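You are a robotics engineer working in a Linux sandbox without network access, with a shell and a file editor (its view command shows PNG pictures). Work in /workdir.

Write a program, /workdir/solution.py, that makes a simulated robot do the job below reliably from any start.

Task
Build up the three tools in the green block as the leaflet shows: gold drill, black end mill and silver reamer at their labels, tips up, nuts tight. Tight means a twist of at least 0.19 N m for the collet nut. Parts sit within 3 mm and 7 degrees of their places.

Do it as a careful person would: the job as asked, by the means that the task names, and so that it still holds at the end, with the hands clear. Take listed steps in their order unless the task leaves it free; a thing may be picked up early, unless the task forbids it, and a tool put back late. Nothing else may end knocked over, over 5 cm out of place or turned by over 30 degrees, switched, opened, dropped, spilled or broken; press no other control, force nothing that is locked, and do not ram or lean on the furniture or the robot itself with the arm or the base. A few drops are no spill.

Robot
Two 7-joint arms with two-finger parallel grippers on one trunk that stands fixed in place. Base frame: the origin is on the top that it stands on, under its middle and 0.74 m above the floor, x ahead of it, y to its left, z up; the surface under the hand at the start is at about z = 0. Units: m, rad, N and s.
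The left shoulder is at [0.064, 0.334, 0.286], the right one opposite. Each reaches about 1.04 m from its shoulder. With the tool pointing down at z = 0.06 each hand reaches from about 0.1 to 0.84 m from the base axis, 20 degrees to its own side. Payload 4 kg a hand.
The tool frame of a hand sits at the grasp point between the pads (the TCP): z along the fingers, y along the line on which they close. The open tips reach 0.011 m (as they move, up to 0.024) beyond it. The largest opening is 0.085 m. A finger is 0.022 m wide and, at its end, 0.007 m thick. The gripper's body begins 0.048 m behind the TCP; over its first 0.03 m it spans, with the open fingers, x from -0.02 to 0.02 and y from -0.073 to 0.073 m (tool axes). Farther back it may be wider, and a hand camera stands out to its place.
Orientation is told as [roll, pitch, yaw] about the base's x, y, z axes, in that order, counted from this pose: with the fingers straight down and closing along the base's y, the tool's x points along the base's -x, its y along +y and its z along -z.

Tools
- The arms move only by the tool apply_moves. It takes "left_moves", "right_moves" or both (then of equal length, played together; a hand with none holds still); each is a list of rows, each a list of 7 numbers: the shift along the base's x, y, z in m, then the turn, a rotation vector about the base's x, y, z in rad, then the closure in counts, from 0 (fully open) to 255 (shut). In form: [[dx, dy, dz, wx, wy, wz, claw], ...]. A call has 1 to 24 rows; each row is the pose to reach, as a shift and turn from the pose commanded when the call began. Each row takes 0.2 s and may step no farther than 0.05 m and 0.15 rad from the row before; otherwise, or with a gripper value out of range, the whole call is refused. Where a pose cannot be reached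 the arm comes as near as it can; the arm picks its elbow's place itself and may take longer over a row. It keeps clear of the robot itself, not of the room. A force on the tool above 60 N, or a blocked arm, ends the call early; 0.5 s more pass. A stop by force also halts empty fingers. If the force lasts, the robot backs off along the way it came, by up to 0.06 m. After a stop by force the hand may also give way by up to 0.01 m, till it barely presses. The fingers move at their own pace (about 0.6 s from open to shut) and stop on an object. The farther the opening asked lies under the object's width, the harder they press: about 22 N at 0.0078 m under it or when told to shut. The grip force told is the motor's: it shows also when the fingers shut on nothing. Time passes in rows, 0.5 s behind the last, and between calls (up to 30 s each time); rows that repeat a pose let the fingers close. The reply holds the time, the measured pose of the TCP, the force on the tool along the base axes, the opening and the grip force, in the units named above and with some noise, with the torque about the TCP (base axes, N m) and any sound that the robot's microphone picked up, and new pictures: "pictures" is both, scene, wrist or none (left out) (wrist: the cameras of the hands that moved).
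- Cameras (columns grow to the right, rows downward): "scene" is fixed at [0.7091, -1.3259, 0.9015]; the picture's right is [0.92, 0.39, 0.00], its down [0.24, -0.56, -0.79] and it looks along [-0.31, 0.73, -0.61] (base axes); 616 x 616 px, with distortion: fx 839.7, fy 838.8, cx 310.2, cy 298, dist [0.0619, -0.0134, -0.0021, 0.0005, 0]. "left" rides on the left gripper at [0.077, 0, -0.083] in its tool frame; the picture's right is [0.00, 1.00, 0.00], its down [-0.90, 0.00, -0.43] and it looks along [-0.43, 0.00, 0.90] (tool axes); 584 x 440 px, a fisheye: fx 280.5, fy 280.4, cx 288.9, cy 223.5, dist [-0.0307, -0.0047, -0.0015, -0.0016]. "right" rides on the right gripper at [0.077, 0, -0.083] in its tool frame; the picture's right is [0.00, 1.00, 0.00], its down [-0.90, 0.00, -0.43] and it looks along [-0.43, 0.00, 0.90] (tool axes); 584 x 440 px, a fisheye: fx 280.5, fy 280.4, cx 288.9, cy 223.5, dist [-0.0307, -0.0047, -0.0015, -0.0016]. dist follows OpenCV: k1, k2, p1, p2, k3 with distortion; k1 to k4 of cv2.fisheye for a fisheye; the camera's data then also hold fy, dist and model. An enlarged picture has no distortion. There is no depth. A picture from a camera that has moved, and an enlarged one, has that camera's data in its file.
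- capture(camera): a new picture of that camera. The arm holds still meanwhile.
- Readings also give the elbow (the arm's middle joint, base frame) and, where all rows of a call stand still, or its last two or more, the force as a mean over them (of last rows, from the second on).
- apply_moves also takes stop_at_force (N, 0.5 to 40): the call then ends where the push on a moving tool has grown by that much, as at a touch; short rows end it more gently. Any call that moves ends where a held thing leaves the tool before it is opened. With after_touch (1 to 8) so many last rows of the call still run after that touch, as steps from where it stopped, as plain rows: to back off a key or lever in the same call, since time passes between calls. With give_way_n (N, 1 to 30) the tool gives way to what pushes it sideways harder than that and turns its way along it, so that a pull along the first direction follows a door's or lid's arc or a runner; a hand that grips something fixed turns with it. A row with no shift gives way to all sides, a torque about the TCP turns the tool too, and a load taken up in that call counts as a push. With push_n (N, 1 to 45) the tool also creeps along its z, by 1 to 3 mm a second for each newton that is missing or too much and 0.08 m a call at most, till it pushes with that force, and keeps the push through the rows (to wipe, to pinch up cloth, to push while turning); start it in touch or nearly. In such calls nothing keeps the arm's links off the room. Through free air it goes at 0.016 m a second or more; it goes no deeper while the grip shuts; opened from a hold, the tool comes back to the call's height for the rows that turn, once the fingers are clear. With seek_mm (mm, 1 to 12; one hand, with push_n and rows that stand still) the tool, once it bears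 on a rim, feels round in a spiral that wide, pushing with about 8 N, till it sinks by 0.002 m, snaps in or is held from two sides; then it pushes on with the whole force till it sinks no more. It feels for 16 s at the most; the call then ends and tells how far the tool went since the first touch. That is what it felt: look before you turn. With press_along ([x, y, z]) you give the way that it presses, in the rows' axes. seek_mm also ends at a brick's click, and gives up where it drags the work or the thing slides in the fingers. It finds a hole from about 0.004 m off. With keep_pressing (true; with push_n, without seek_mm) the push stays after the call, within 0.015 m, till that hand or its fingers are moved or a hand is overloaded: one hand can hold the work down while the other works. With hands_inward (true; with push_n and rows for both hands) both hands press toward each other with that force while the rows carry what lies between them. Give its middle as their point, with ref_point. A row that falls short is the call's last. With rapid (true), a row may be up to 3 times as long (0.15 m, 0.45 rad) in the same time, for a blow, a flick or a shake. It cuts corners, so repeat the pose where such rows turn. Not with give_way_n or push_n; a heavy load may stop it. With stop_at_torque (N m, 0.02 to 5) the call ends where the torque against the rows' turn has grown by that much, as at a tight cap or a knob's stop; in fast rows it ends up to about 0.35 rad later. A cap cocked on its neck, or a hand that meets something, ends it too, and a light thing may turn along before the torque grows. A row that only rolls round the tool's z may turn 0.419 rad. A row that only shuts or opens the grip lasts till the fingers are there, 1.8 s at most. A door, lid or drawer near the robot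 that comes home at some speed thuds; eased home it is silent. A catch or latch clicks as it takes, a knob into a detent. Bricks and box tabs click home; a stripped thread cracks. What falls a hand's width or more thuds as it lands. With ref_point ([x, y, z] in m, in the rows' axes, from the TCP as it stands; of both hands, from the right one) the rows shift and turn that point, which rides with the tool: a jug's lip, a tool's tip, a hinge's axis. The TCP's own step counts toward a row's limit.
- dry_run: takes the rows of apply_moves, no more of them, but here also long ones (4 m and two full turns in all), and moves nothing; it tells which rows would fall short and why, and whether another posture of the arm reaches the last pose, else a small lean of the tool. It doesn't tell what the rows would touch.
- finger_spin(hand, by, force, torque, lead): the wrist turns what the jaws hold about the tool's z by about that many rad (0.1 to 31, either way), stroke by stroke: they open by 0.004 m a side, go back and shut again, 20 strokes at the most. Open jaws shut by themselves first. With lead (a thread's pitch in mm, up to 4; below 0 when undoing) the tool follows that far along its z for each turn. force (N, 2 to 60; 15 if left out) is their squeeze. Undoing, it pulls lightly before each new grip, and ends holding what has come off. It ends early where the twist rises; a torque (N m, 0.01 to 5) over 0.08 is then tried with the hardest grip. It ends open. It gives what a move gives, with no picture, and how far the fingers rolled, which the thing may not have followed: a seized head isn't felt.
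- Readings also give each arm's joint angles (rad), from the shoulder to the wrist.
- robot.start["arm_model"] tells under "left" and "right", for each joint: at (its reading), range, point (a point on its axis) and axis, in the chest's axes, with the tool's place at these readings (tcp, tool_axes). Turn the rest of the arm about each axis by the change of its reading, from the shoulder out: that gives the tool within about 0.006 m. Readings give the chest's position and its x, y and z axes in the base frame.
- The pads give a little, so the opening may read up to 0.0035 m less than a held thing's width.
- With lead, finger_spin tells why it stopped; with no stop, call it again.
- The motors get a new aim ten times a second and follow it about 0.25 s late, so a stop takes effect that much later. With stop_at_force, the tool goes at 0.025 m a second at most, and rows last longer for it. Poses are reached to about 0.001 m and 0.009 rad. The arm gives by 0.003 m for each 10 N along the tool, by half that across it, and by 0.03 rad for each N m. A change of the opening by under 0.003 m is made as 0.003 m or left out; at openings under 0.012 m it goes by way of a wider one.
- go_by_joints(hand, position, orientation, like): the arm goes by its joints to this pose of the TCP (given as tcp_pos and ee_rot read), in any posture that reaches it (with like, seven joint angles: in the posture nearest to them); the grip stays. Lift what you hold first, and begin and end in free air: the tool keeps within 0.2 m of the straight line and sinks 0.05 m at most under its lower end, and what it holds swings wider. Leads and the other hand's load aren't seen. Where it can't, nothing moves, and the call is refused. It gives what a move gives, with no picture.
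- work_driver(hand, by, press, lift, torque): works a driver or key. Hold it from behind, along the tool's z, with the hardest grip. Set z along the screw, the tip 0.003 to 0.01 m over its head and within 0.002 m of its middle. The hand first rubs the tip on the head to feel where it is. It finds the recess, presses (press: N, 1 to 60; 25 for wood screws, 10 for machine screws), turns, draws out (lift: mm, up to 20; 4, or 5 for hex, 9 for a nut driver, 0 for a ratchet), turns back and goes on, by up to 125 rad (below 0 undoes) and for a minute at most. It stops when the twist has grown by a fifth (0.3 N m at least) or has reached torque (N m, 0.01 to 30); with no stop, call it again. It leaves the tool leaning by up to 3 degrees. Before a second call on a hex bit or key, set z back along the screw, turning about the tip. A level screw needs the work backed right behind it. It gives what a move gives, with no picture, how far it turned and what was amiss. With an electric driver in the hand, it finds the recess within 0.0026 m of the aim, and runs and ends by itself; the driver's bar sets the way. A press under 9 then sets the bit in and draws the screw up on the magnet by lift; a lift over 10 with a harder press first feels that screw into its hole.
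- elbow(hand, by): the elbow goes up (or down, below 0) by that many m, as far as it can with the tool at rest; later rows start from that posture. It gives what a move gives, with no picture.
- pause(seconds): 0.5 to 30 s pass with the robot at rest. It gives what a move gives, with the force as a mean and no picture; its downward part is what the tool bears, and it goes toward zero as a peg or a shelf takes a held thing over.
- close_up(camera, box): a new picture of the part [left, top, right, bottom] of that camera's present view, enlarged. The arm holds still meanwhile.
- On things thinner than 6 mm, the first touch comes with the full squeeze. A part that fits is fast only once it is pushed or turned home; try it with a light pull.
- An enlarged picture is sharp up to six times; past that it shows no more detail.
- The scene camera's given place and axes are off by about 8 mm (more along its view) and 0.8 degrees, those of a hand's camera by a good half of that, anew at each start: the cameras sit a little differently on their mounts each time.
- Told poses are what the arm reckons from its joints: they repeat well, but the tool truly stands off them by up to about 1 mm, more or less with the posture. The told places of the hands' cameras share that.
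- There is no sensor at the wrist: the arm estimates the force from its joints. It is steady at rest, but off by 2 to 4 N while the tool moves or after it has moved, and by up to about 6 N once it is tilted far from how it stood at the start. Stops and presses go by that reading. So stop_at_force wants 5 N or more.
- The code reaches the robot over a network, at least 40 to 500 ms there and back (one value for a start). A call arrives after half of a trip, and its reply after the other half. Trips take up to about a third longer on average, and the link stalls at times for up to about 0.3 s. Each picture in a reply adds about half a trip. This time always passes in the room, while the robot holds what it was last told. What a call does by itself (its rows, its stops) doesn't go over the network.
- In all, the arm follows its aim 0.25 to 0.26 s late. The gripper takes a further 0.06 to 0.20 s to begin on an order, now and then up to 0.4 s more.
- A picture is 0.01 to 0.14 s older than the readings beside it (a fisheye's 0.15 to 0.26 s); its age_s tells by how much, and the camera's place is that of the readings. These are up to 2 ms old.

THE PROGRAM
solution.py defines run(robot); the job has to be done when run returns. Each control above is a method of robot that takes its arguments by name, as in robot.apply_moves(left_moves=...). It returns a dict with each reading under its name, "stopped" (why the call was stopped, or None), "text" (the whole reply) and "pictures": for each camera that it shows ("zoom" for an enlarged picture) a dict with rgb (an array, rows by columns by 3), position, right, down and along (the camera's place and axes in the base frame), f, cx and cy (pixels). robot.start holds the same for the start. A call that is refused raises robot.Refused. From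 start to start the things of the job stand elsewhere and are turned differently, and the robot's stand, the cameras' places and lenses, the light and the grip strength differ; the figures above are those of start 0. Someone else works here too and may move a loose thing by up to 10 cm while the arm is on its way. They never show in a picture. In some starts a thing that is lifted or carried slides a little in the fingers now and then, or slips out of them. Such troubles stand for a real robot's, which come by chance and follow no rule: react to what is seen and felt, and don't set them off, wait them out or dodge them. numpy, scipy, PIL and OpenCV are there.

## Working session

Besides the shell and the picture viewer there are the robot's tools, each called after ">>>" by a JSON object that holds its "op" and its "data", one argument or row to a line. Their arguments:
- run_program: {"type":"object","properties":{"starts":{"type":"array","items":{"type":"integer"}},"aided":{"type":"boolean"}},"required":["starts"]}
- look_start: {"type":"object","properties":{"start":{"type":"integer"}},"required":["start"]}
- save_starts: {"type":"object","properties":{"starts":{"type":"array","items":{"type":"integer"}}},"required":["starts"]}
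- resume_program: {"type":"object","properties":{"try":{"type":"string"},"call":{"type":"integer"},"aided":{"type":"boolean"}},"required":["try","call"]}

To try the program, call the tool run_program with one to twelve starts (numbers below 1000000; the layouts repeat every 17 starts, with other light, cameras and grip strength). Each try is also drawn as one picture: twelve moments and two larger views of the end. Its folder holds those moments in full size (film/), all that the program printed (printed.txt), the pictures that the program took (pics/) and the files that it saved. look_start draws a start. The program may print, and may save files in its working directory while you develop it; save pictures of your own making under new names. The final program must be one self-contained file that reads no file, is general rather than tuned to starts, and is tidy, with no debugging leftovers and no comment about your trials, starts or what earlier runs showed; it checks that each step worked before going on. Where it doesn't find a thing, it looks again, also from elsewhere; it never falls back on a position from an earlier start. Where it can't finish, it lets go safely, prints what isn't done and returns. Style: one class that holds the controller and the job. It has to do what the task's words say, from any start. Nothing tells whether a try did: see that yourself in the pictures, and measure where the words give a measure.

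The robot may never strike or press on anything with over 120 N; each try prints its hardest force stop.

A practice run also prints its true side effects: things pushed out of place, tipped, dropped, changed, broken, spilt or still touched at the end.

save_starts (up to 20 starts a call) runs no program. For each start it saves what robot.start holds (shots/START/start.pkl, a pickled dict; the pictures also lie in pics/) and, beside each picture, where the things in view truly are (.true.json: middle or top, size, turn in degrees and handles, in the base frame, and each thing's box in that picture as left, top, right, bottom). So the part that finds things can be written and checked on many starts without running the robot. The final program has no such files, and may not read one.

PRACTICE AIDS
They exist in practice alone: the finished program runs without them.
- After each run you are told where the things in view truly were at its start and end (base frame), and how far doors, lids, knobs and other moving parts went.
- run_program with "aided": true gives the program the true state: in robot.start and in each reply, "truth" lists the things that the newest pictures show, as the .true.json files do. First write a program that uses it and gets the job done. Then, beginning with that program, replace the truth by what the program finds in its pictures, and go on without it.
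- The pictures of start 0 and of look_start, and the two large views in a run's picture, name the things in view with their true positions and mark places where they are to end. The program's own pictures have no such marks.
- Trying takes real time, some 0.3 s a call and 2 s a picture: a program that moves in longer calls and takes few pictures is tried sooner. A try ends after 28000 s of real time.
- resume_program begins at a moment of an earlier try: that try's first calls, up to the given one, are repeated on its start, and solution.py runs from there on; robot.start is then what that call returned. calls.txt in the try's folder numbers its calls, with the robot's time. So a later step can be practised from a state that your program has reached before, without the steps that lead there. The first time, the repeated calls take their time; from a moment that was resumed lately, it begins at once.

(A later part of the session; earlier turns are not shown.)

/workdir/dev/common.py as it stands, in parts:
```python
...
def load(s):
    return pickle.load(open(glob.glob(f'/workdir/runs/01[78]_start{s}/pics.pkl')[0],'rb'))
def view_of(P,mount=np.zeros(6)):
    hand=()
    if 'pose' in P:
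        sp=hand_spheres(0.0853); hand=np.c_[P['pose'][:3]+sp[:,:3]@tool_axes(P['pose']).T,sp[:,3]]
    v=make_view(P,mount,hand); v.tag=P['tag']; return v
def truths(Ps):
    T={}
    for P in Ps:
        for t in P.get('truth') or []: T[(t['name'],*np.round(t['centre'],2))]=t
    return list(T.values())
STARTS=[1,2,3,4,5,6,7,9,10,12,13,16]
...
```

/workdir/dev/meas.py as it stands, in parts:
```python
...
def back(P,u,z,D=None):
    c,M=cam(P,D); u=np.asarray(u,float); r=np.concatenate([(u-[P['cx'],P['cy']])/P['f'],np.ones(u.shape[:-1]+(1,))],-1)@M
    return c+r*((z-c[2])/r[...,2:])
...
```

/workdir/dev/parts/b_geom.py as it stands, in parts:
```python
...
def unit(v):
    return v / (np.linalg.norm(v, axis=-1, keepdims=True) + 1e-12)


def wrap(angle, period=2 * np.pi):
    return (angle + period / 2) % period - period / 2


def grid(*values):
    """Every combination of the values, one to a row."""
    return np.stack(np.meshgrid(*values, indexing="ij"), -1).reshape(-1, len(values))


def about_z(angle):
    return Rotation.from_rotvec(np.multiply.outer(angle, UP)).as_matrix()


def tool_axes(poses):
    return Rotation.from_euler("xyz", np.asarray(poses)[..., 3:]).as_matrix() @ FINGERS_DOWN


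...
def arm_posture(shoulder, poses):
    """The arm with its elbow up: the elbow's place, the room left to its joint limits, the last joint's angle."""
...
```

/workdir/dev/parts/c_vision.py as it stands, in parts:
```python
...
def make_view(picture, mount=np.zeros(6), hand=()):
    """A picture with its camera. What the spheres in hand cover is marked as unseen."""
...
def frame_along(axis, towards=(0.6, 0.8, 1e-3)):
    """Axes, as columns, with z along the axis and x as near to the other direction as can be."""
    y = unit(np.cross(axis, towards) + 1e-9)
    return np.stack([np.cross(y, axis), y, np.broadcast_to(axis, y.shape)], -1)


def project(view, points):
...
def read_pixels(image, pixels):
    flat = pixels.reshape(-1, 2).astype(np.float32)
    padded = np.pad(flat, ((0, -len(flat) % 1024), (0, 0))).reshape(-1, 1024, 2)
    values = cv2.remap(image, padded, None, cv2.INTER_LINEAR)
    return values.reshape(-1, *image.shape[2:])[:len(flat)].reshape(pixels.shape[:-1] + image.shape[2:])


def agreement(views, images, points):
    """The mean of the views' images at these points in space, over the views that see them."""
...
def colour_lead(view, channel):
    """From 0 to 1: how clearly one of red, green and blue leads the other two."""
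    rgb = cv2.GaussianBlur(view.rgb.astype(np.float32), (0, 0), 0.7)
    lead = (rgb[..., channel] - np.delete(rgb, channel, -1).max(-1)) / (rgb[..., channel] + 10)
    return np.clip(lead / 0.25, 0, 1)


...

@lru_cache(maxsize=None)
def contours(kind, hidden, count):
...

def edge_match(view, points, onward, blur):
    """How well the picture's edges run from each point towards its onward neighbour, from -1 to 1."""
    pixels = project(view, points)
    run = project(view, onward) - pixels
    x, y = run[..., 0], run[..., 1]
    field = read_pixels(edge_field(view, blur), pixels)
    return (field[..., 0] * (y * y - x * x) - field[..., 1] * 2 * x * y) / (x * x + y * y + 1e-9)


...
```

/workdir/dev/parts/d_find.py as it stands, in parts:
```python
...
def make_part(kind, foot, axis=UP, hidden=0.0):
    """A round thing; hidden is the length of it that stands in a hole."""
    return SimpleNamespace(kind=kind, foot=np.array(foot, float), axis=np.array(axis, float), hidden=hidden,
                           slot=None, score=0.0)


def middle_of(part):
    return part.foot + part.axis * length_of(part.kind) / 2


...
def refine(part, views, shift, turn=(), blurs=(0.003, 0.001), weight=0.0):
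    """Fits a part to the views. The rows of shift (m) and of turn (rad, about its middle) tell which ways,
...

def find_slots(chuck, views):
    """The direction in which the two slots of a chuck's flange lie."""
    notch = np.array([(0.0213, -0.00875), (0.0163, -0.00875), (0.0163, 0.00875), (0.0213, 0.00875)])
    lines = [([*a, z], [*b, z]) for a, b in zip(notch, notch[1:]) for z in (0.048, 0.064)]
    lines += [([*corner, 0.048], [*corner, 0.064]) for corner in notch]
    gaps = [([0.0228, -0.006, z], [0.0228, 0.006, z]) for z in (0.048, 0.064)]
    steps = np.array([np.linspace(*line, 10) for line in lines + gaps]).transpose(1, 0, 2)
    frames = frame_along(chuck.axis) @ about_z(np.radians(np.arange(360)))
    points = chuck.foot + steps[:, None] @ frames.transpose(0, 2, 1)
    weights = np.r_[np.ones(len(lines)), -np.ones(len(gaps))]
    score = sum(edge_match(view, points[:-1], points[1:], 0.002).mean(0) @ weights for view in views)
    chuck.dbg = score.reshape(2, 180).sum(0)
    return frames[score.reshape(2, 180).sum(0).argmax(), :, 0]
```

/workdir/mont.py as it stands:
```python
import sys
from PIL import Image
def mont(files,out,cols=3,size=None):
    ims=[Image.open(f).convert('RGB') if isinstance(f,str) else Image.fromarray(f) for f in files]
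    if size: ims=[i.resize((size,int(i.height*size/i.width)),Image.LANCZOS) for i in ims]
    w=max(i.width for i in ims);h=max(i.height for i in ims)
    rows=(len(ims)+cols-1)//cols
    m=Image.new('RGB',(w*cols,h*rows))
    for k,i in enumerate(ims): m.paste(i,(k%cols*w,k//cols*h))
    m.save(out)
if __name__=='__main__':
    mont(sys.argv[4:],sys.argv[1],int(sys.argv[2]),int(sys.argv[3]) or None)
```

View /workdir/pics/cu.png

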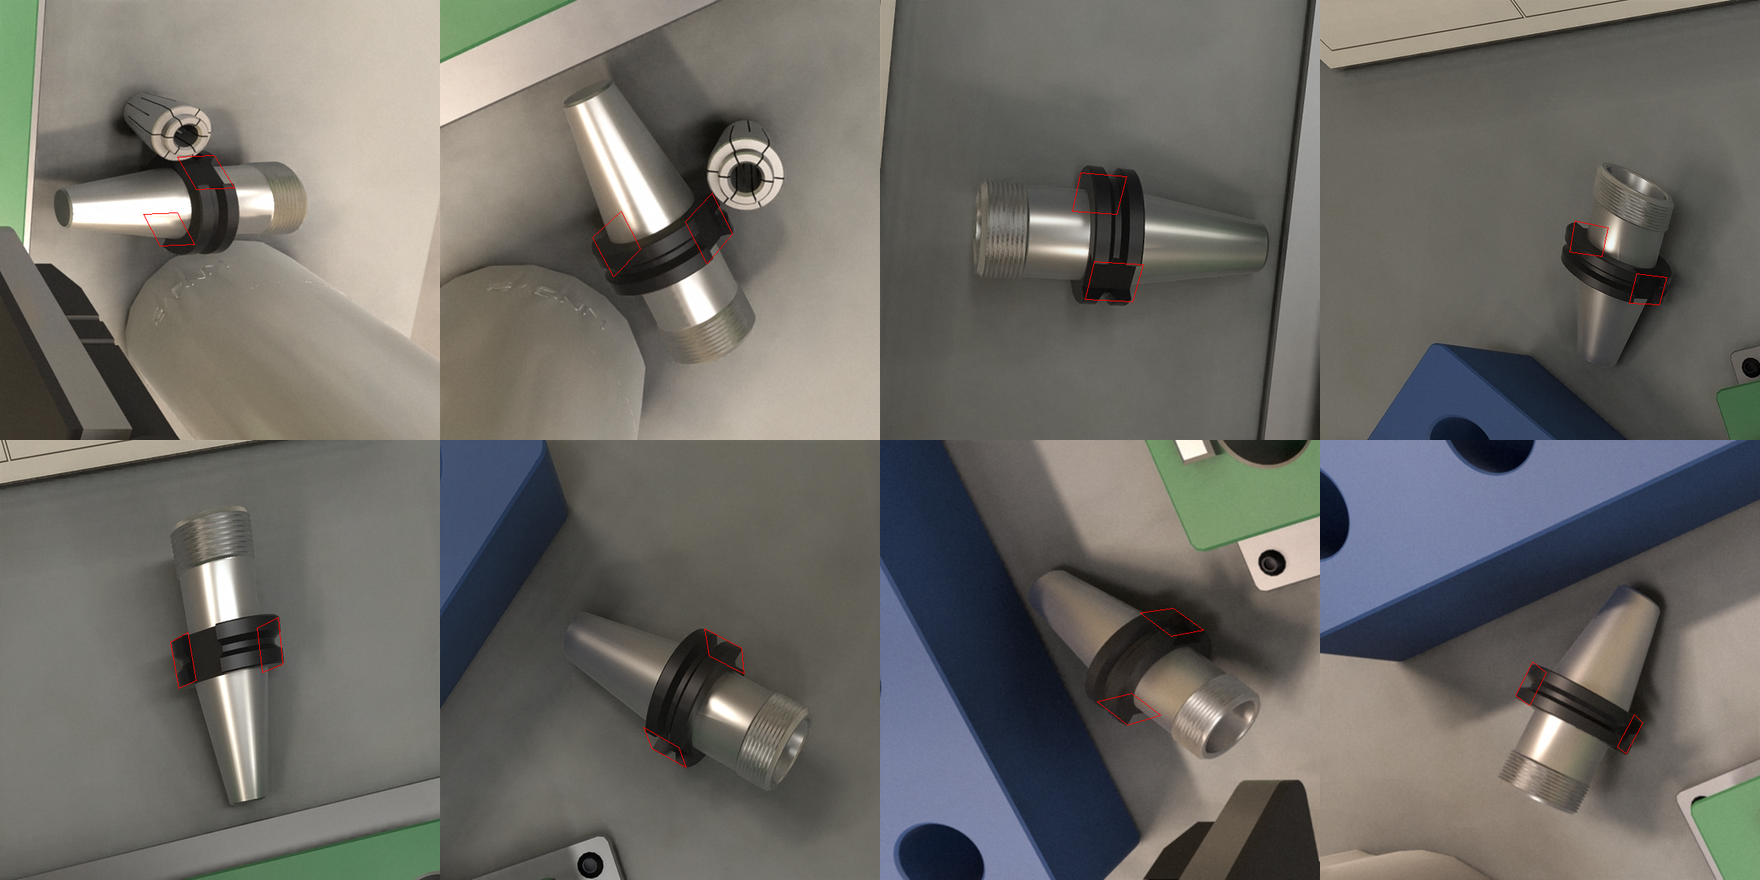

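View /workdir/pics/cu2.png

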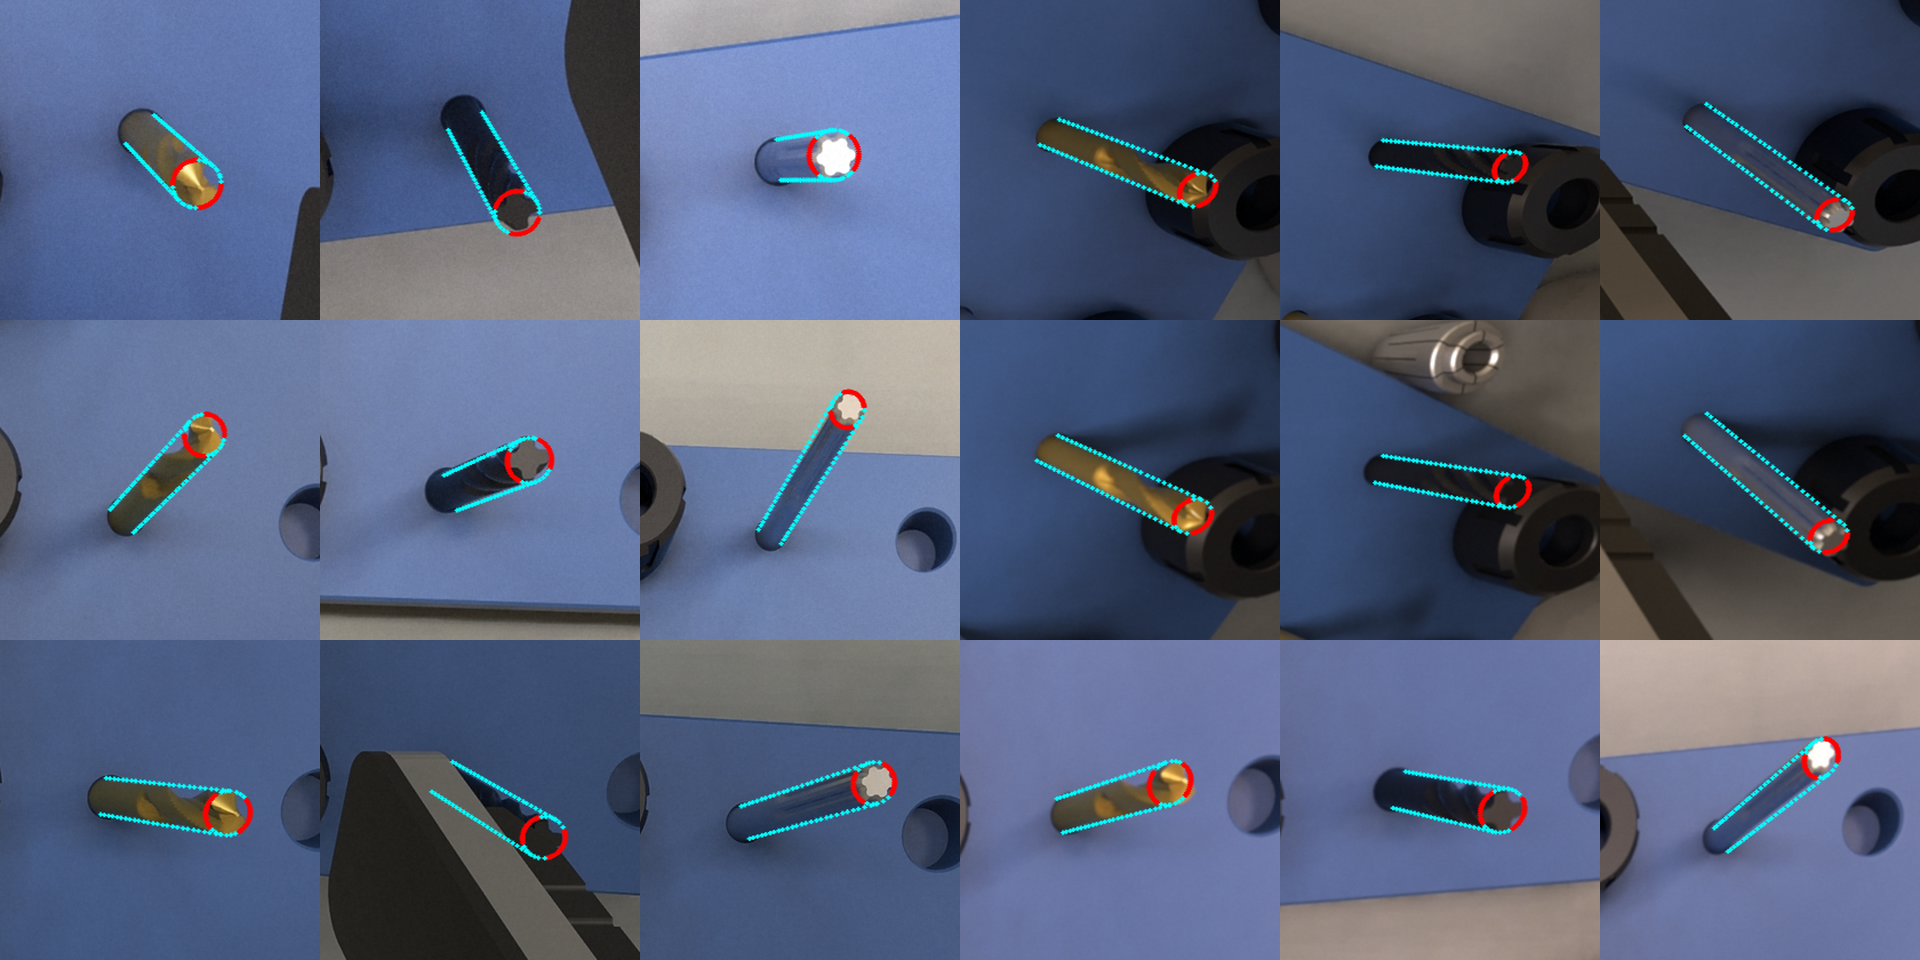

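```bash
cd /workdir/dev; python - <<'E'
p='parts/c_vision.py'; s=open(p).read()
old=s[s.index("@lru_cache"):s.index("def edge_match")]
new='''def in_sight(kind, points, sight):
    """Which points, in a thing's own frame, its body leaves open to view from this direction."""
    rays = points + np.multiply.outer(np.geomspace(0.001, 0.08, 24), np.broadcast_to(sight, points.shape))
    wall = np.interp(rays[..., 2], *np.transpose(PROFILES[kind]), left=0, right=0)
    return ~(np.hypot(rays[..., 0], rays[..., 1]) < wall - 0.0003).any(0)


@lru_cache(maxsize=None)
def contours(kind, hidden, count):
    """The edges that show on a thing whose lowest part is hidden, as pairs of neighbouring points: so many across
    it, then as many along it. One set for every 4 degrees between its axis and the camera, which is towards +x."""
    profile = np.array(PROFILES[kind])
    bends = np.diff(np.arctan2(*np.diff(profile, axis=0).T), prepend=np.inf, append=np.inf)
    points, tangents = [], []
    for height, radius in [*profile[np.abs(bends) > 0.3], *[(hidden, np.interp(hidden, *profile.T))] * (hidden > 0)]:
        ring = about_z(np.arange(0, 2 * np.pi, 0.0005 / radius))
        points.append(ring[:, :, 0] * radius + height * UP)
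        tangents.append(ring[:, :, 1])
    for low, high in zip(profile, profile[1:]):
        side = np.linspace(low, high, int((high[0] - low[0]) / 0.0005))
        for sign in (-1, 1):
            points.append(np.c_[0 * side[:, 0], sign * side[:, 1], side[:, 0]])
            tangents.append(np.tile(unit(np.array([0, sign * (high[1] - low[1]), high[0] - low[0]])), (len(side), 1)))
    points, tangents = np.vstack(points), np.vstack(tangents)
    table = []
    for angle in np.radians(np.arange(0, 181, 4)):
        sight = np.array([np.sin(angle), 0, np.cos(angle)])
        extent = np.linalg.norm(np.cross(tangents, sight), axis=1)
        shown = extent * in_sight(kind, points, sight) * (points[:, 2] >= hidden)
        crosswise = np.abs(tangents[:, 1]) > 0.7 * extent
        lengths = [np.cumsum(shown * group + 1e-9) for group in (crosswise, ~crosswise)]
        chosen = np.hstack([np.searchsorted(run, (np.arange(count) + 0.5) / count * run[-1]) for run in lengths])
        table.append([points[chosen], points[chosen] + 0.0005 * tangents[chosen]])
    return np.array(table, np.float32)


'''
open(p,'w').write(s.replace(old,new))
p='parts/d_find.py'; s=open(p).read()
s=s[:s.index("def find_slots")]+'''def find_slots(chuck, views):
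    """The direction in which the two slots of a chuck's flange lie: their edges show, and its rims break off."""
    notch = np.array([(0.0213, -0.00875), (0.0163, -0.00875), (0.0163, 0.00875), (0.0213, 0.00875)])
    edges = [([*a, z], [*b, z]) for a, b in zip(notch, notch[1:]) for z in (0.048, 0.064)]
    edges += [([*corner, 0.048], [*corner, 0.064]) for corner in notch[::3]]
    gaps = [([0.0228, -0.007, z], [0.0228, 0.007, z]) for z in (0.048, 0.053, 0.059, 0.064)]
    turns, frame = about_z(np.radians(np.arange(360))), frame_along(chuck.axis)
    points = np.linspace(*np.transpose(edges + gaps, (1, 0, 2)), 10)[:, None] @ turns.transpose(0, 2, 1)
    placed, score = chuck.foot + points @ frame.T, 0
    for view in views:
        match = edge_match(view, placed[:-1], placed[1:], 0.002)
        match *= in_sight("chuck", points[1:], unit(view.eye - middle_of(chuck)) @ frame)
        score = score + match.mean(0) @ np.r_[np.ones(len(edges)), -np.ones(len(gaps))]
    chuck.dbg = score.reshape(2, 180).sum(0)
    return frame @ turns[score.reshape(2, 180).sum(0).argmax(), :, 0]
'''
open(p,'w').write(s)
E
python p11.py
```

```text
2  0(3.5/1.6) 4(2.5/0.2) 1(1.8/-0.3) -2(3.7/0.4) 3(0.8/-0.6)
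3  5(0.4/-0.7) -2(2.5/0.4) -1(0.2/-1.0) -1(0.8/-1.7) 3(0.3/-0.8) 1(0.2/-0.7)
4  L(1.2/0.5) 2(1.6/-0.6) L(3.0/1.0) -1(0.5/-1.9) 0(2.1/-0.8) 0(3.7/0.2)
5  2(3.1/0.7) -2(1.2/-0.4) 2(2.0/-0.2) 0(1.9/0.7) 1(2.1/-0.1) -2(2.6/-0.1)
6  -1(1.9/-0.9) -3(1.7/-0.7) -5(2.5/0.8) -2(2.9/-1.1) 0(2.1/-1.5)
7  -7(0.5/-0.5) -1(0.9/-0.6) -2(0.0/-1.2) 1(2.4/0.4) -4(-0.3/-1.1)
9  -3(2.7/0.4) L(5.0/2.6) -3(3.1/-0.1) L(2.6/1.2) L(3.6/3.4) L(4.1/2.4)
10  1(1.8/0.2) 0(2.2/0.5) 0(3.4/-0.1) L(3.8/1.3) 1(-0.1/-0.9) L(5.0/5.0)
12  0(4.4/2.8) 0(5.9/0.3) 0(3.1/0.9) 4(3.5/0.3) 0(3.2/-1.0)
13  0(2.7/0.4) -3(2.1/-0.7) -3(2.2/0.8) 2(2.0/-0.6) -1(2.7/0.6)
2 twist drill 0.6 [-0.0017 -0.0007] | 2 end mill 0.46 [-0.0016  0.0014] | 2 reamer 0.47 [-0.0008 -0.0002] | 
3 twist drill 0.41 [0.0009 0.0005] | 3 end mill 0.39 [-0.0003 -0.0014] | 3 reamer 0.37 [-0.0016 -0.0009] | 
4 twist drill 0.37 [-0.001  0.   ] | 4 end mill 0.55 [-0.0021 -0.0003] | 4 reamer 0.43 [-0.0028 -0.0001] | 
7 twist drill 0.46 [-0.0005 -0.0003] | 7 end mill 0.45 [ 0.0001 -0.0005] | 7 reamer 0.46 [ 0.0001 -0.0002] | 
9 twist drill 0.41 [0.0005 0.0006] | 9 end mill 0.07 [-0.0009  0.0021] | 9 reamer 0.47 [0.0001 0.0012] | 
13 twist drill 0.36 [-0.0001 -0.0007] | 13 end mill 0.57 [-0.0013  0.0008] | 13 reamer 0.46 [-0.0017  0.0005] | 
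```

View /workdir/pics/cu.png

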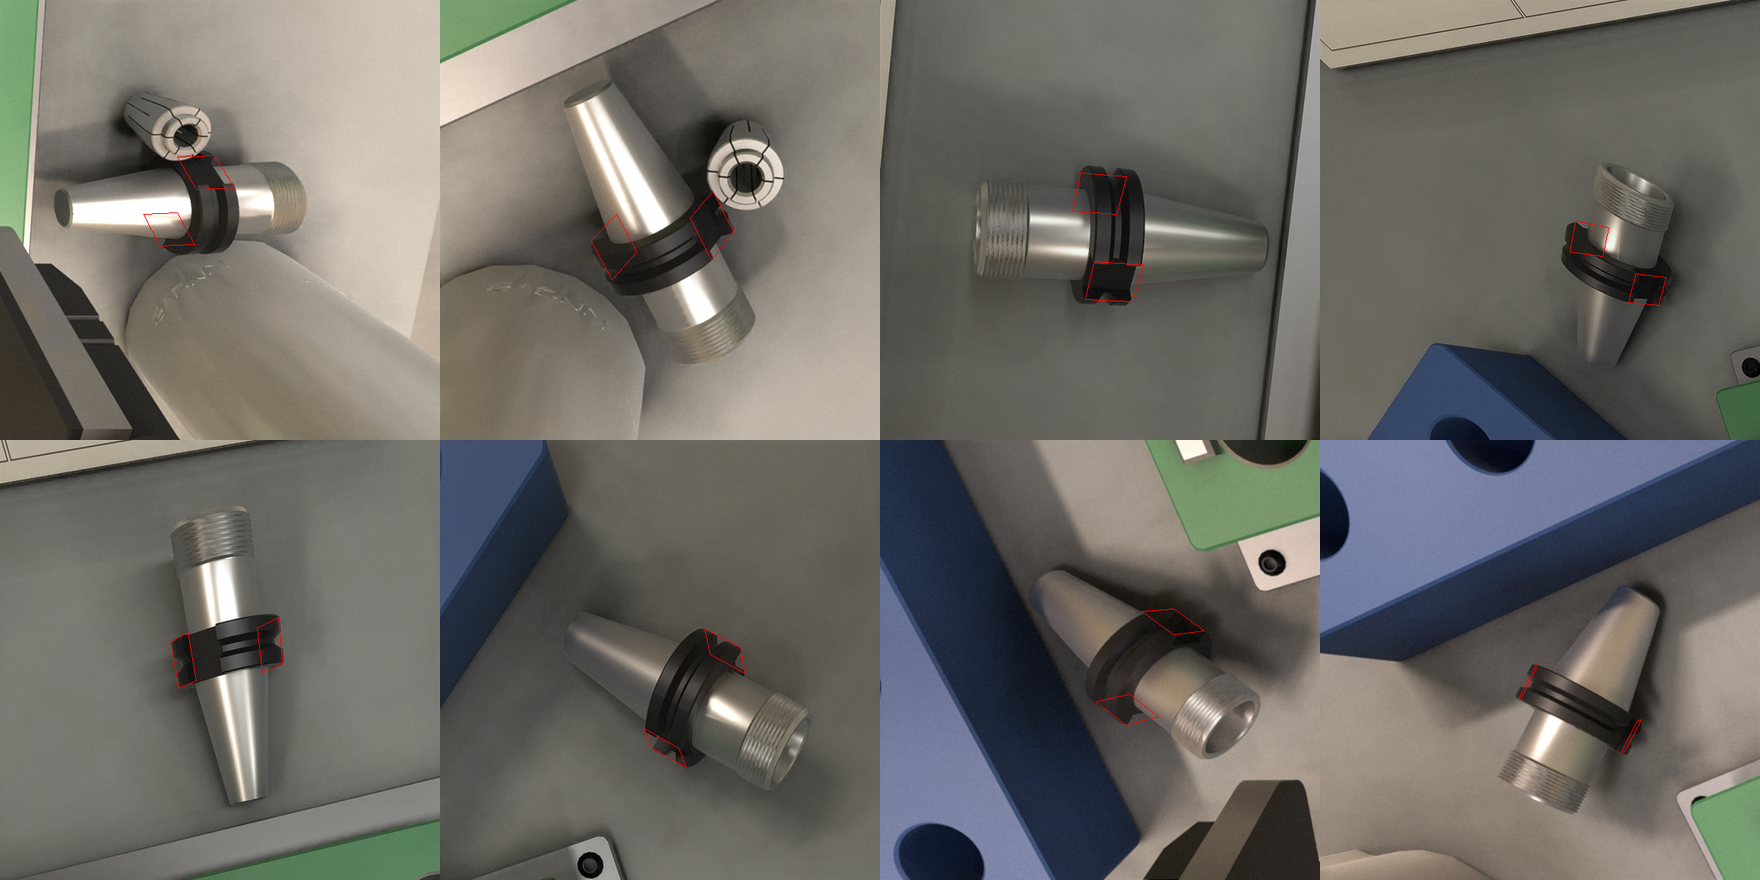

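```bash
cd /workdir/dev; sed -i '/chuck.dbg/d' parts/d_find.py; cat > p12.py <<'E'
from common import *
cal=pickle.load(open('cal.pkl','rb')); ims=[]
for s in STARTS:
    Ps=load(s); x=cal[s]; V=[view_of(P,x[3:]) for P in Ps if 'pose' in P]; B=about_z(x[2])
    for k in(-1,0,1):
        G=grid(np.arange(.056,.024,-.00025),np.arange(-.047,.047,.00025)); X=np.c_[G[:,1]+k*.095,-.036+0*G[:,0],G[:,0]]@B.T+[x[0],x[1],0]; X=X.reshape(128,-1,3)
        def q(v):
            d=v.eye-X[64,188]; return -(d@B[:,1])/np.linalg.norm(d)**2*v.focal[0]*(read_pixels(v.seen,project(v,X[30:100:5,25:-25:5])).mean()>.97)
        v=max(V,key=q); ims.append(read_pixels(v.rgb,project(v,X))); print(round(q(v)),end=' ')
mont(ims,'../pics/cu.png',3,None)
E
python p12.py
```

```text
156 212 278 112 150 689 639 140 105 92 123 536 159 211 999 118 401 740 701 152 113 94 329 163 118 480 730 121 161 756 124 167 787 144 111 122 
```

View /workdir/pics/cu.png

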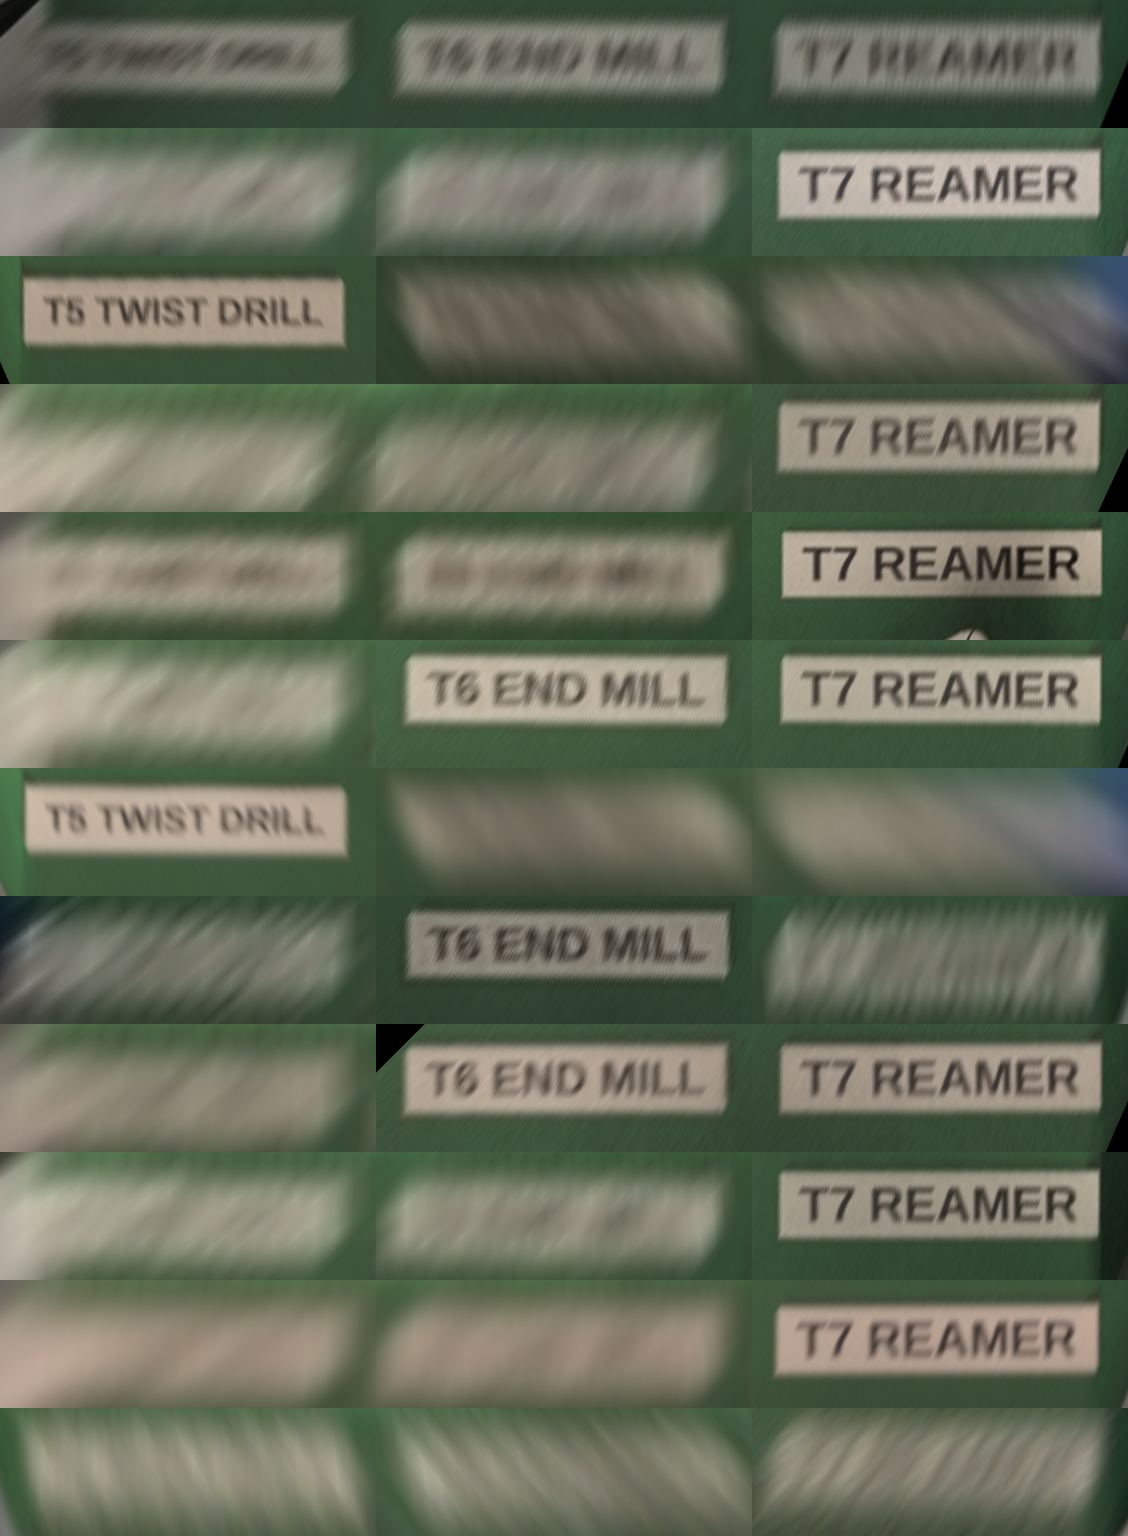

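```bash
cd /workdir/dev; cat > p13.py <<'E'
from common import *
from PIL import Image,ImageDraw,ImageFont
import PIL; print(PIL.__version__,cv2.__version__)
W=['T0 TWIST DRILL','T0 END MILL','T0 REAMER']
def crop(a):
    x,y,w,h=cv2.boundingRect(a); return cv2.GaussianBlur(cv2.resize(a[y:y+h,x:x+w],(139,round(139*h/w)),interpolation=cv2.INTER_AREA).astype(np.float32),(0,0),1)
def t_cv(w,font,th): return crop(cv2.putText(np.zeros((120,900),np.uint8),w,(10,90),font,2,255,th))
def t_pil(w):
    im=Image.new('L',(900,120)); ImageDraw.Draw(im).text((10,10),w,255,ImageFont.load_default(70),stroke_width=2); return crop(np.array(im))
TT={'simplex':[t_cv(w,0,7) for w in W],'duplex':[t_cv(w,2,5) for w in W],'pil':[t_pil(w) for w in W]}
im=cv2.imread('../pics/cu.png',0)
for r,c in[(0,0),(0,1),(0,2),(1,2),(2,0),(3,2),(5,1),(6,0),(7,1),(8,1),(1,0),(4,1),(2,2)]:
    a=cv2.resize(im[r*128:r*128+128,c*376:c*376+376],None,fx=.5,fy=.5,interpolation=cv2.INTER_AREA).astype(np.float32)
    ink=cv2.morphologyEx(a,cv2.MORPH_BLACKHAT,np.ones((9,9)))
    print(r,c,*[(k,np.array([cv2.matchTemplate(ink,t,cv2.TM_CCOEFF_NORMED).max() for t in T]).round(2)) for k,T in TT.items()])
E
python p13.py
```

```text
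12.3.0 4.12.0
0 0 ('simplex', array([0.27, 0.18, 0.19], dtype=float32)) ('duplex', array([0.29, 0.18, 0.16], dtype=float32)) ('pil', array([0.25, 0.16, 0.15], dtype=float32))
0 1 ('simplex', array([0.19, 0.25, 0.16], dtype=float32)) ('duplex', array([0.18, 0.26, 0.16], dtype=float32)) ('pil', array([0.2 , 0.45, 0.22], dtype=float32))
0 2 ('simplex', array([0.17, 0.24, 0.21], dtype=float32)) ('duplex', array([0.24, 0.21, 0.26], dtype=float32)) ('pil', array([0.22, 0.24, 0.43], dtype=float32))
1 2 ('simplex', array([0.23, 0.22, 0.32], dtype=float32)) ('duplex', array([0.31, 0.21, 0.34], dtype=float32)) ('pil', array([0.23, 0.25, 0.6 ], dtype=float32))
2 0 ('simplex', array([0.46, 0.19, 0.18], dtype=float32)) ('duplex', array([0.47, 0.22, 0.15], dtype=float32)) ('pil', array([0.68, 0.17, 0.19], dtype=float32))
3 2 ('simplex', array([0.24, 0.21, 0.32], dtype=float32)) ('duplex', array([0.32, 0.2 , 0.35], dtype=float32)) ('pil', array([0.23, 0.24, 0.59], dtype=float32))
5 1 ('simplex', array([0.28, 0.44, 0.2 ], dtype=float32)) ('duplex', array([0.2 , 0.45, 0.16], dtype=float32)) ('pil', array([0.25, 0.74, 0.22], dtype=float32))
6 0 ('simplex', array([0.41, 0.2 , 0.19], dtype=float32)) ('duplex', array([0.43, 0.19, 0.16], dtype=float32)) ('pil', array([0.63, 0.2 , 0.19], dtype=float32))
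7 1 ('simplex', array([0.33, 0.45, 0.19], dtype=float32)) ('duplex', array([0.25, 0.45, 0.16], dtype=float32)) ('pil', array([0.27, 0.73, 0.22], dtype=float32))
8 1 ('simplex', array([0.28, 0.43, 0.22], dtype=float32)) ('duplex', array([0.2 , 0.44, 0.19], dtype=float32)) ('pil', array([0.25, 0.74, 0.21], dtype=float32))
1 0 ('simplex', array([0.23, 0.23, 0.19], dtype=float32)) ('duplex', array([0.23, 0.23, 0.17], dtype=float32)) ('pil', array([0.24, 0.18, 0.19], dtype=float32))
4 1 ('simplex', array([0.24, 0.27, 0.16], dtype=float32)) ('duplex', array([0.24, 0.27, 0.14], dtype=float32)) ('pil', array([0.24, 0.22, 0.15], dtype=float32))
2 2 ('simplex', array([0.21, 0.21, 0.15], dtype=float32)) ('duplex', array([0.21, 0.23, 0.16], dtype=float32)) ('pil', array([0.24, 0.2 , 0.2 ], dtype=float32))
```

```bash
cd /workdir; cut -c1-170 runs/009_start0/calls.txt | sed -n '48,75p'; echo ...; cut -c1-200 runs/015_start0/calls.txt | tail -12; cd dev; cat > p14.py <<'E'
from common import *
cal=pickle.load(open('cal.pkl','rb'))
for s in [2,3,4,5,6,7,9,10,12,13]:
    Ps=load(s); x=cal[s]; T=truths(Ps); line=f'{s}'
    for n in('twist drill','end mill','reamer'):
        for P in Ps:
            if P['tag']==n:
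                v=view_of(P,x[3:]); t=[t for t in T if t['name']==n][0]; c=np.array(t['centre']); p=refine(make_part('drill',[c[0],c[1],.006],UP,.018),[v],.002*np.eye(3)[:2])
                across=unit(np.cross(p.axis,v.eye-p.foot)); G=grid(np.linspace(.022,.068,24),[-.003,0,.003]); X=p.foot+np.outer(G[:,0],p.axis)
                body=np.median(read_pixels(v.rgb,project(v,X+np.outer(G[:,1],across))),0)+5; back=np.median(read_pixels(v.rgb,project(v,X+np.outer(np.where(G[:,1]>0,.012,-.012),across))),0)+5
                line+=f" | {n[-5:]} {p.score:.2f} y={np.log(body[0]/body[2]):.2f} b={np.log(body.sum()/back.sum()):.2f}"
    print(line)
def locate(views,level):
    G=grid(np.arange(-.2,.9,.004),np.arange(-.8,.8,.004),[BLOCK_TOP-.005]).reshape(275,400,3)
    m=(agreement(views,[colour_lead(v,1) for v in views],G)>level).astype(np.uint8)
    m=cv2.morphologyEx(cv2.morphologyEx(m,cv2.MORPH_OPEN,np.ones((2,2))),cv2.MORPH_CLOSE,np.ones((5,5)))
    n,lab,st,_=cv2.connectedComponentsWithStats(m); pts=G[lab==1+st[1:,4].argmax()][:,:2]
    c,sz,a=cv2.minAreaRect(pts.astype(np.float32)); d=np.linalg.eigh(np.cov(pts.T))[1][:,1]
    return np.round(c,3),np.round(sorted(sz),2),round(wrap(a+90*(sz[0]<sz[1]),180)),round(wrap(np.degrees(np.arctan2(d[1],d[0])),180))
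for s in range(34):
    S=pickle.load(open(f'../shots/{s}/start.pkl','rb')); print(s,*locate([make_view(P) for P in S['pictures'].values()],.25),end=' | ' if s%3<2 else '\n')
E
python p14.py
```

```text
48 71.5 s close_up
49 74.5 s apply_moves
50 74.7 s close_up
51 76.3 s apply_moves
52 76.5 s close_up
53 79.2 s apply_moves
54 79.4 s capture
55 79.7 s close_up
56 80.0 s close_up
57 132.3 s finger_spin
58 132.5 s capture
59 132.8 s close_up
60 193.0 s finger_spin
61 193.2 s capture
62 193.5 s close_up
63 268.7 s finger_spin
64 268.9 s capture
65 269.2 s close_up
66 298.5 s finger_spin
67 298.7 s capture
68 299.0 s close_up
...
94 193.0 s apply_moves
95 194.9 s apply_moves
96 196.5 s apply_moves
97 198.0 s apply_moves
98 199.6 s apply_moves
99 201.1 s apply_moves
100 202.5 s apply_moves
101 203.7 s apply_moves
102 205.6 s apply_moves
103 206.5 s apply_moves
104 208.5 s apply_moves
105 209.4 s apply_moves
2 | drill 0.60 y=0.23 b=-0.37 |  mill 0.37 y=-0.47 b=-1.11 | eamer 0.43 y=-0.53 b=-0.38
3 | drill 0.41 y=0.63 b=-0.09 |  mill 0.32 y=-0.22 b=-1.07 | eamer 0.37 y=-0.39 b=-0.02
4 | drill 0.37 y=0.34 b=-0.70 |  mill 0.52 y=-0.48 b=-1.22 | eamer 0.33 y=-0.62 b=-0.49
5 | drill 0.13 y=0.07 b=-0.25 |  mill 0.10 y=0.15 b=-0.06 | eamer 0.30 y=-0.47 b=-0.37
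6 | drill 0.65 y=0.20 b=-0.41 |  mill 0.34 y=-0.54 b=-1.19 | eamer 0.45 y=-0.57 b=-0.42
7 | drill 0.46 y=0.74 b=0.26 |  mill 0.41 y=-0.15 b=-0.67 | eamer 0.36 y=-0.21 b=0.59
9 | drill 0.41 y=0.41 b=-0.45 |  mill 0.07 y=0.05 b=0.12 | eamer 0.37 y=-0.65 b=-0.39
10 | drill 0.40 y=0.37 b=-0.49 |  mill 0.53 y=-0.54 b=-1.08 | eamer 0.37 y=-0.51 b=-0.38
12 | drill 0.51 y=0.17 b=-0.73 |  mill 0.39 y=-0.55 b=-1.62 | eamer 0.33 y=-0.55 b=-0.56
13 | drill 0.36 y=0.42 b=-0.53 |  mill 0.44 y=-0.43 b=-1.23 | eamer 0.48 y=-0.52 b=-0.45
0 [ 0.305 -0.265] [0.1  0.33] -46 -48 | 1 [ 0.307 -0.267] [0.12 0.31] -46 -49 | 2 [ 0.361 -0.337] [0.14 0.22] -45 -58
3 [0.291 0.273] [0.09 0.32] 45 44 | 4 [ 0.275 -0.301] [0.11 0.31] -45 -46 | 5 [ 0.303 -0.301] [0.16 0.34] -46 -56
6 [ 0.299 -0.271] [0.12 0.29] -45 -47 | 7 [0.307 0.277] [0.11 0.29] 46 48 | 8 [ 0.292 -0.288] [0.15 0.32] -46 -53
9 [ 0.289 -0.243] [0.1  0.33] -45 -45 | 10 [ 0.296 -0.27 ] [0.12 0.29] -45 -48 | 11 [ 0.347 -0.313] [0.11 0.33] -45 -47
12 [ 0.303 -0.271] [0.12 0.31] -45 -51 | 13 [ 0.312 -0.288] [0.12 0.32] -45 -50 | 14 [ 0.29  -0.274] [0.12 0.28] -45 -42
15 [ 0.347 -0.313] [0.11 0.34] -45 -47 | 16 [0.279 0.317] [0.12 0.34] 38 40 | 17 [ 0.315 -0.289] [0.11 0.33] -45 -48
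18 [ 0.29  -0.282] [0.13 0.32] -45 -49 | 19 [ 0.343 -0.329] [0.15 0.33] -46 -54 | 20 [0.308 0.282] [0.12 0.3 ] 45 48
21 [ 0.278 -0.296] [0.13 0.29] -45 -50 | 22 [ 0.308 -0.278] [0.1  0.35] -45 -48 | 23 [ 0.302 -0.27 ] [0.12 0.31] -45 -48
24 [0.295 0.287] [0.11 0.3 ] 45 48 | 25 [ 0.302 -0.252] [0.1 0.3] -45 -48 | 26 [ 0.297 -0.281] [0.14 0.33] -45 -49
27 [ 0.299 -0.268] [0.12 0.33] -46 -47 | 28 [ 0.345 -0.33 ] [0.13 0.33] -47 -52 | 29 [ 0.323 -0.275] [0.12 0.34] -45 -50
30 [ 0.293 -0.255] [0.11 0.32] -45 -46 | 31 [ 0.304 -0.266] [0.13 0.28] -45 -43 | 32 [ 0.358 -0.328] [0.1  0.35] -45 -47
33 [0.31  0.346] [0.1 0.3] 45 47 | 
```

```bash
cd /workdir/dev; python - <<'E'
from common import *
sh=np.array([.06,-.33,.286])
for rel in (30,90,180,270,330):
    print(rel,np.degrees(arm_posture(sh,np.array([[.36,-.33,.2,0,0,np.radians(rel)]]))[2]))
print(tool_axes(np.array([0,0,0,0,.3,0])))
S=pickle.load(open('../shots/0/start.pkl','rb')); print(S.keys()); print(S['arm_model']['right']); print({k:v for k,v in S['pictures']['right'].items() if k!='rgb'})
import scipy; print(scipy.__version__, np.__version__)
E
grep -h -i -E "stop|left the|short" ../runs/01[0-6]*/printed.txt | cut -c1-220 | sort | uniq -c | sort -rn | head -20
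```

```text
30 [-150.]
90 [-90.]
180 [-0.]
270 [90.]
330 [150.]
[[-0.9553  0.     -0.2955]
 [ 0.      1.      0.    ]
 [ 0.2955  0.     -0.9553]]
dict_keys(['stopped', 'text', 'time', 'left_tcp_pos', 'left_ee_rot', 'left_ft_force', 'left_torque', 'left_gripper_width', 'left_gripper_force', 'left_joint angles', 'left_elbow', 'right_tcp_pos', 'right_ee_rot', 'right_ft_force', 'right_torque', 'right_gripper_width', 'right_gripper_force', 'right_joint angles', 'right_elbow', 'chest position', 'chest axes', 'pictures', 'arm_model'])
{'at': [0.26843, 0.24086, 0.89884, 1.61617, -0.19129, 1.37602, -2.48779], 'range': [[-3.05433, 3.05433], [-2.19911, 2.19911], [-3.05433, 3.05433], [0.03491, 2.53073], [-3.05433, 3.05433], [-2.04204, 2.04204], [-3.05433, 3.05433]], 'point': [[0.06, -0.33, -0.1283], [0.0614, -0.3352, 0.0], [0.1115, -0.328, 0.2043], [0.1635, -0.3096, 0.4075], [0.3295, -0.4288, 0.3662], [0.4122, -0.4919, 0.3458], [0.4124, -0.4918, 0.1783]], 'axis': [[0.0, 0.0, 1.0], [-0.2653, 0.9642, 0.0], [-0.23, -0.0633, -0.9711], [0.5677, 0.8018, -0.1867], [-0.7792, 0.5965, 0.1924], [0.6079, 0.7941, -0.0001], [-0.0009, 0.0007, 1.0]], 'slides': [False, False, False, False, False, False, False], 'tcp': [0.4126, -0.492, 0.0363], 'tool_axes': [[-1.0, -0.0005, -0.0009], [-0.0005, 1.0, -0.0007], [0.0009, -0.0007, -1.0]]}
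{'position': array([ 0.3356, -0.4924,  0.4056]), 'right': array([-0.0004,  1.    ,  0.0009]), 'down': array([0.9023, 0.    , 0.4311]), 'along': array([ 0.4311,  0.0009, -0.9023]), 'f': 280.5, 'cx': 288.9, 'cy': 223.5, 'fy': 280.4, 'dist': array([-0.0307, -0.0047, -0.0015, -0.0016]), 'model': 'fisheye', 'age_s': 0.184}
1.16.1 2.3.5
      2      ['fingers rolled: 0.035', 'strokes: 2', 'stopped: the twist at the wrist rose to the torque asked for']
      1 turn real 278 sim 177.3 p [0.2972, -0.2681, 0.1237] yaw -102.3 F [0.3, -1.5, -0.2] T [0.54, -0.05, 0.15] w 0.0421 q [-0.768, 0.663, -1.461, 2.368, 0.88, 0.908, 0.054] nut [(0.113, -41.0, 0)] stopped in row 2 (right hand)
      1 touch z 0.1477 yaw -101.8 Fz 2.9 Tz 0.2 w 0.0304 0.0 nut [-41.0] stopped in row 4 ( 
      1 start real 0 sim 177.3 z 0.1237 yaw -102.3 Fz -0.2 Tz 0.15 w 0.0421 g 21.5 nut [(0.113, -41.0, 0)] stopped in row 2 (right hand): the torque grew by the amount asked; the commanded pose is now the measured one
      1 slip 0.3 z 0.1235 yaw 179.0 Fz 0.6 Tz 0.15 w 0.0421 21.5 nut [-45.0] stopped in row 5 (
      1 slip 0.25 z 0.1236 yaw -176.4 Fz -1.2 Tz 0.03 w 0.0421 22.2 nut [-44.0] stopped in row 3 (
      1 slip 0.2 z 0.1236 yaw -178.3 Fz -0.3 Tz 0.03 w 0.0421 22.3 nut [-43.0] stopped in row 3 (
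      1 push 30 z 0.148 yaw -146.5 Fz 2.0 Tz 0.2 w 0.0299 0.2 nut [-45.0] stopped in row 4 ( 
      1 more z 0.1129 yaw 123.3 Fz 10.4 Tz 0.35 w 0.0879 0.0 nut [-45.0] stopped in row 1 ( 
      1 free 0.11 z 0.1235 yaw -158.8 Fz 1.2 Tz 0.23 w 0.0564 0.0 nut [-41.0] stopped in row 5 (
      1 !! time: 272.8|tcp_pos: [0.2963, -0.2689, 0.1591]|ee_rot: [0.002, 0.005, -2.779]|ft_force: [0.5, -1.5, 0.7]|torque: [0.2, -0.01, 0.11]|gripper_width: 0.0244|gripper_force: 0.0|joint angles: [-0.862, 0.367, -1.37, 2.311, 
      1 !! time: 263.1|tcp_pos: [0.2967, -0.2684, 0.1481]|ee_rot: [0.002, 0.007, -1.985]|ft_force: [1.7, 0.0, 0.7]|torque: [0.09, 0.13, 0.19]|gripper_width: 0.0244|gripper_force: 0.0|joint angles: [-0.85, 0.599, -1.539, 2.33, 0.
      1 !! time: 203.7|tcp_pos: [0.304, -0.2787, 0.1129]|ee_rot: [0.012, 0.0, 2.152]|ft_force: [-1.5, -0.5, 10.4]|torque: [0.19, 0.08, 0.35]|gripper_width: 0.0879|gripper_force: 0.0|joint angles: [-0.326, 0.302, -0.642, 2.374, 0
      1 !! time: 182.2|tcp_pos: [0.2971, -0.2681, 0.1477]|ee_rot: [0.0, 0.007, -1.777]|ft_force: [0.0, -0.7, 2.9]|torque: [0.08, 0.0, 0.2]|gripper_width: 0.0304|gripper_force: 0.0|joint angles: [-0.845, 0.635, -1.562, 2.327, 0.7
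```

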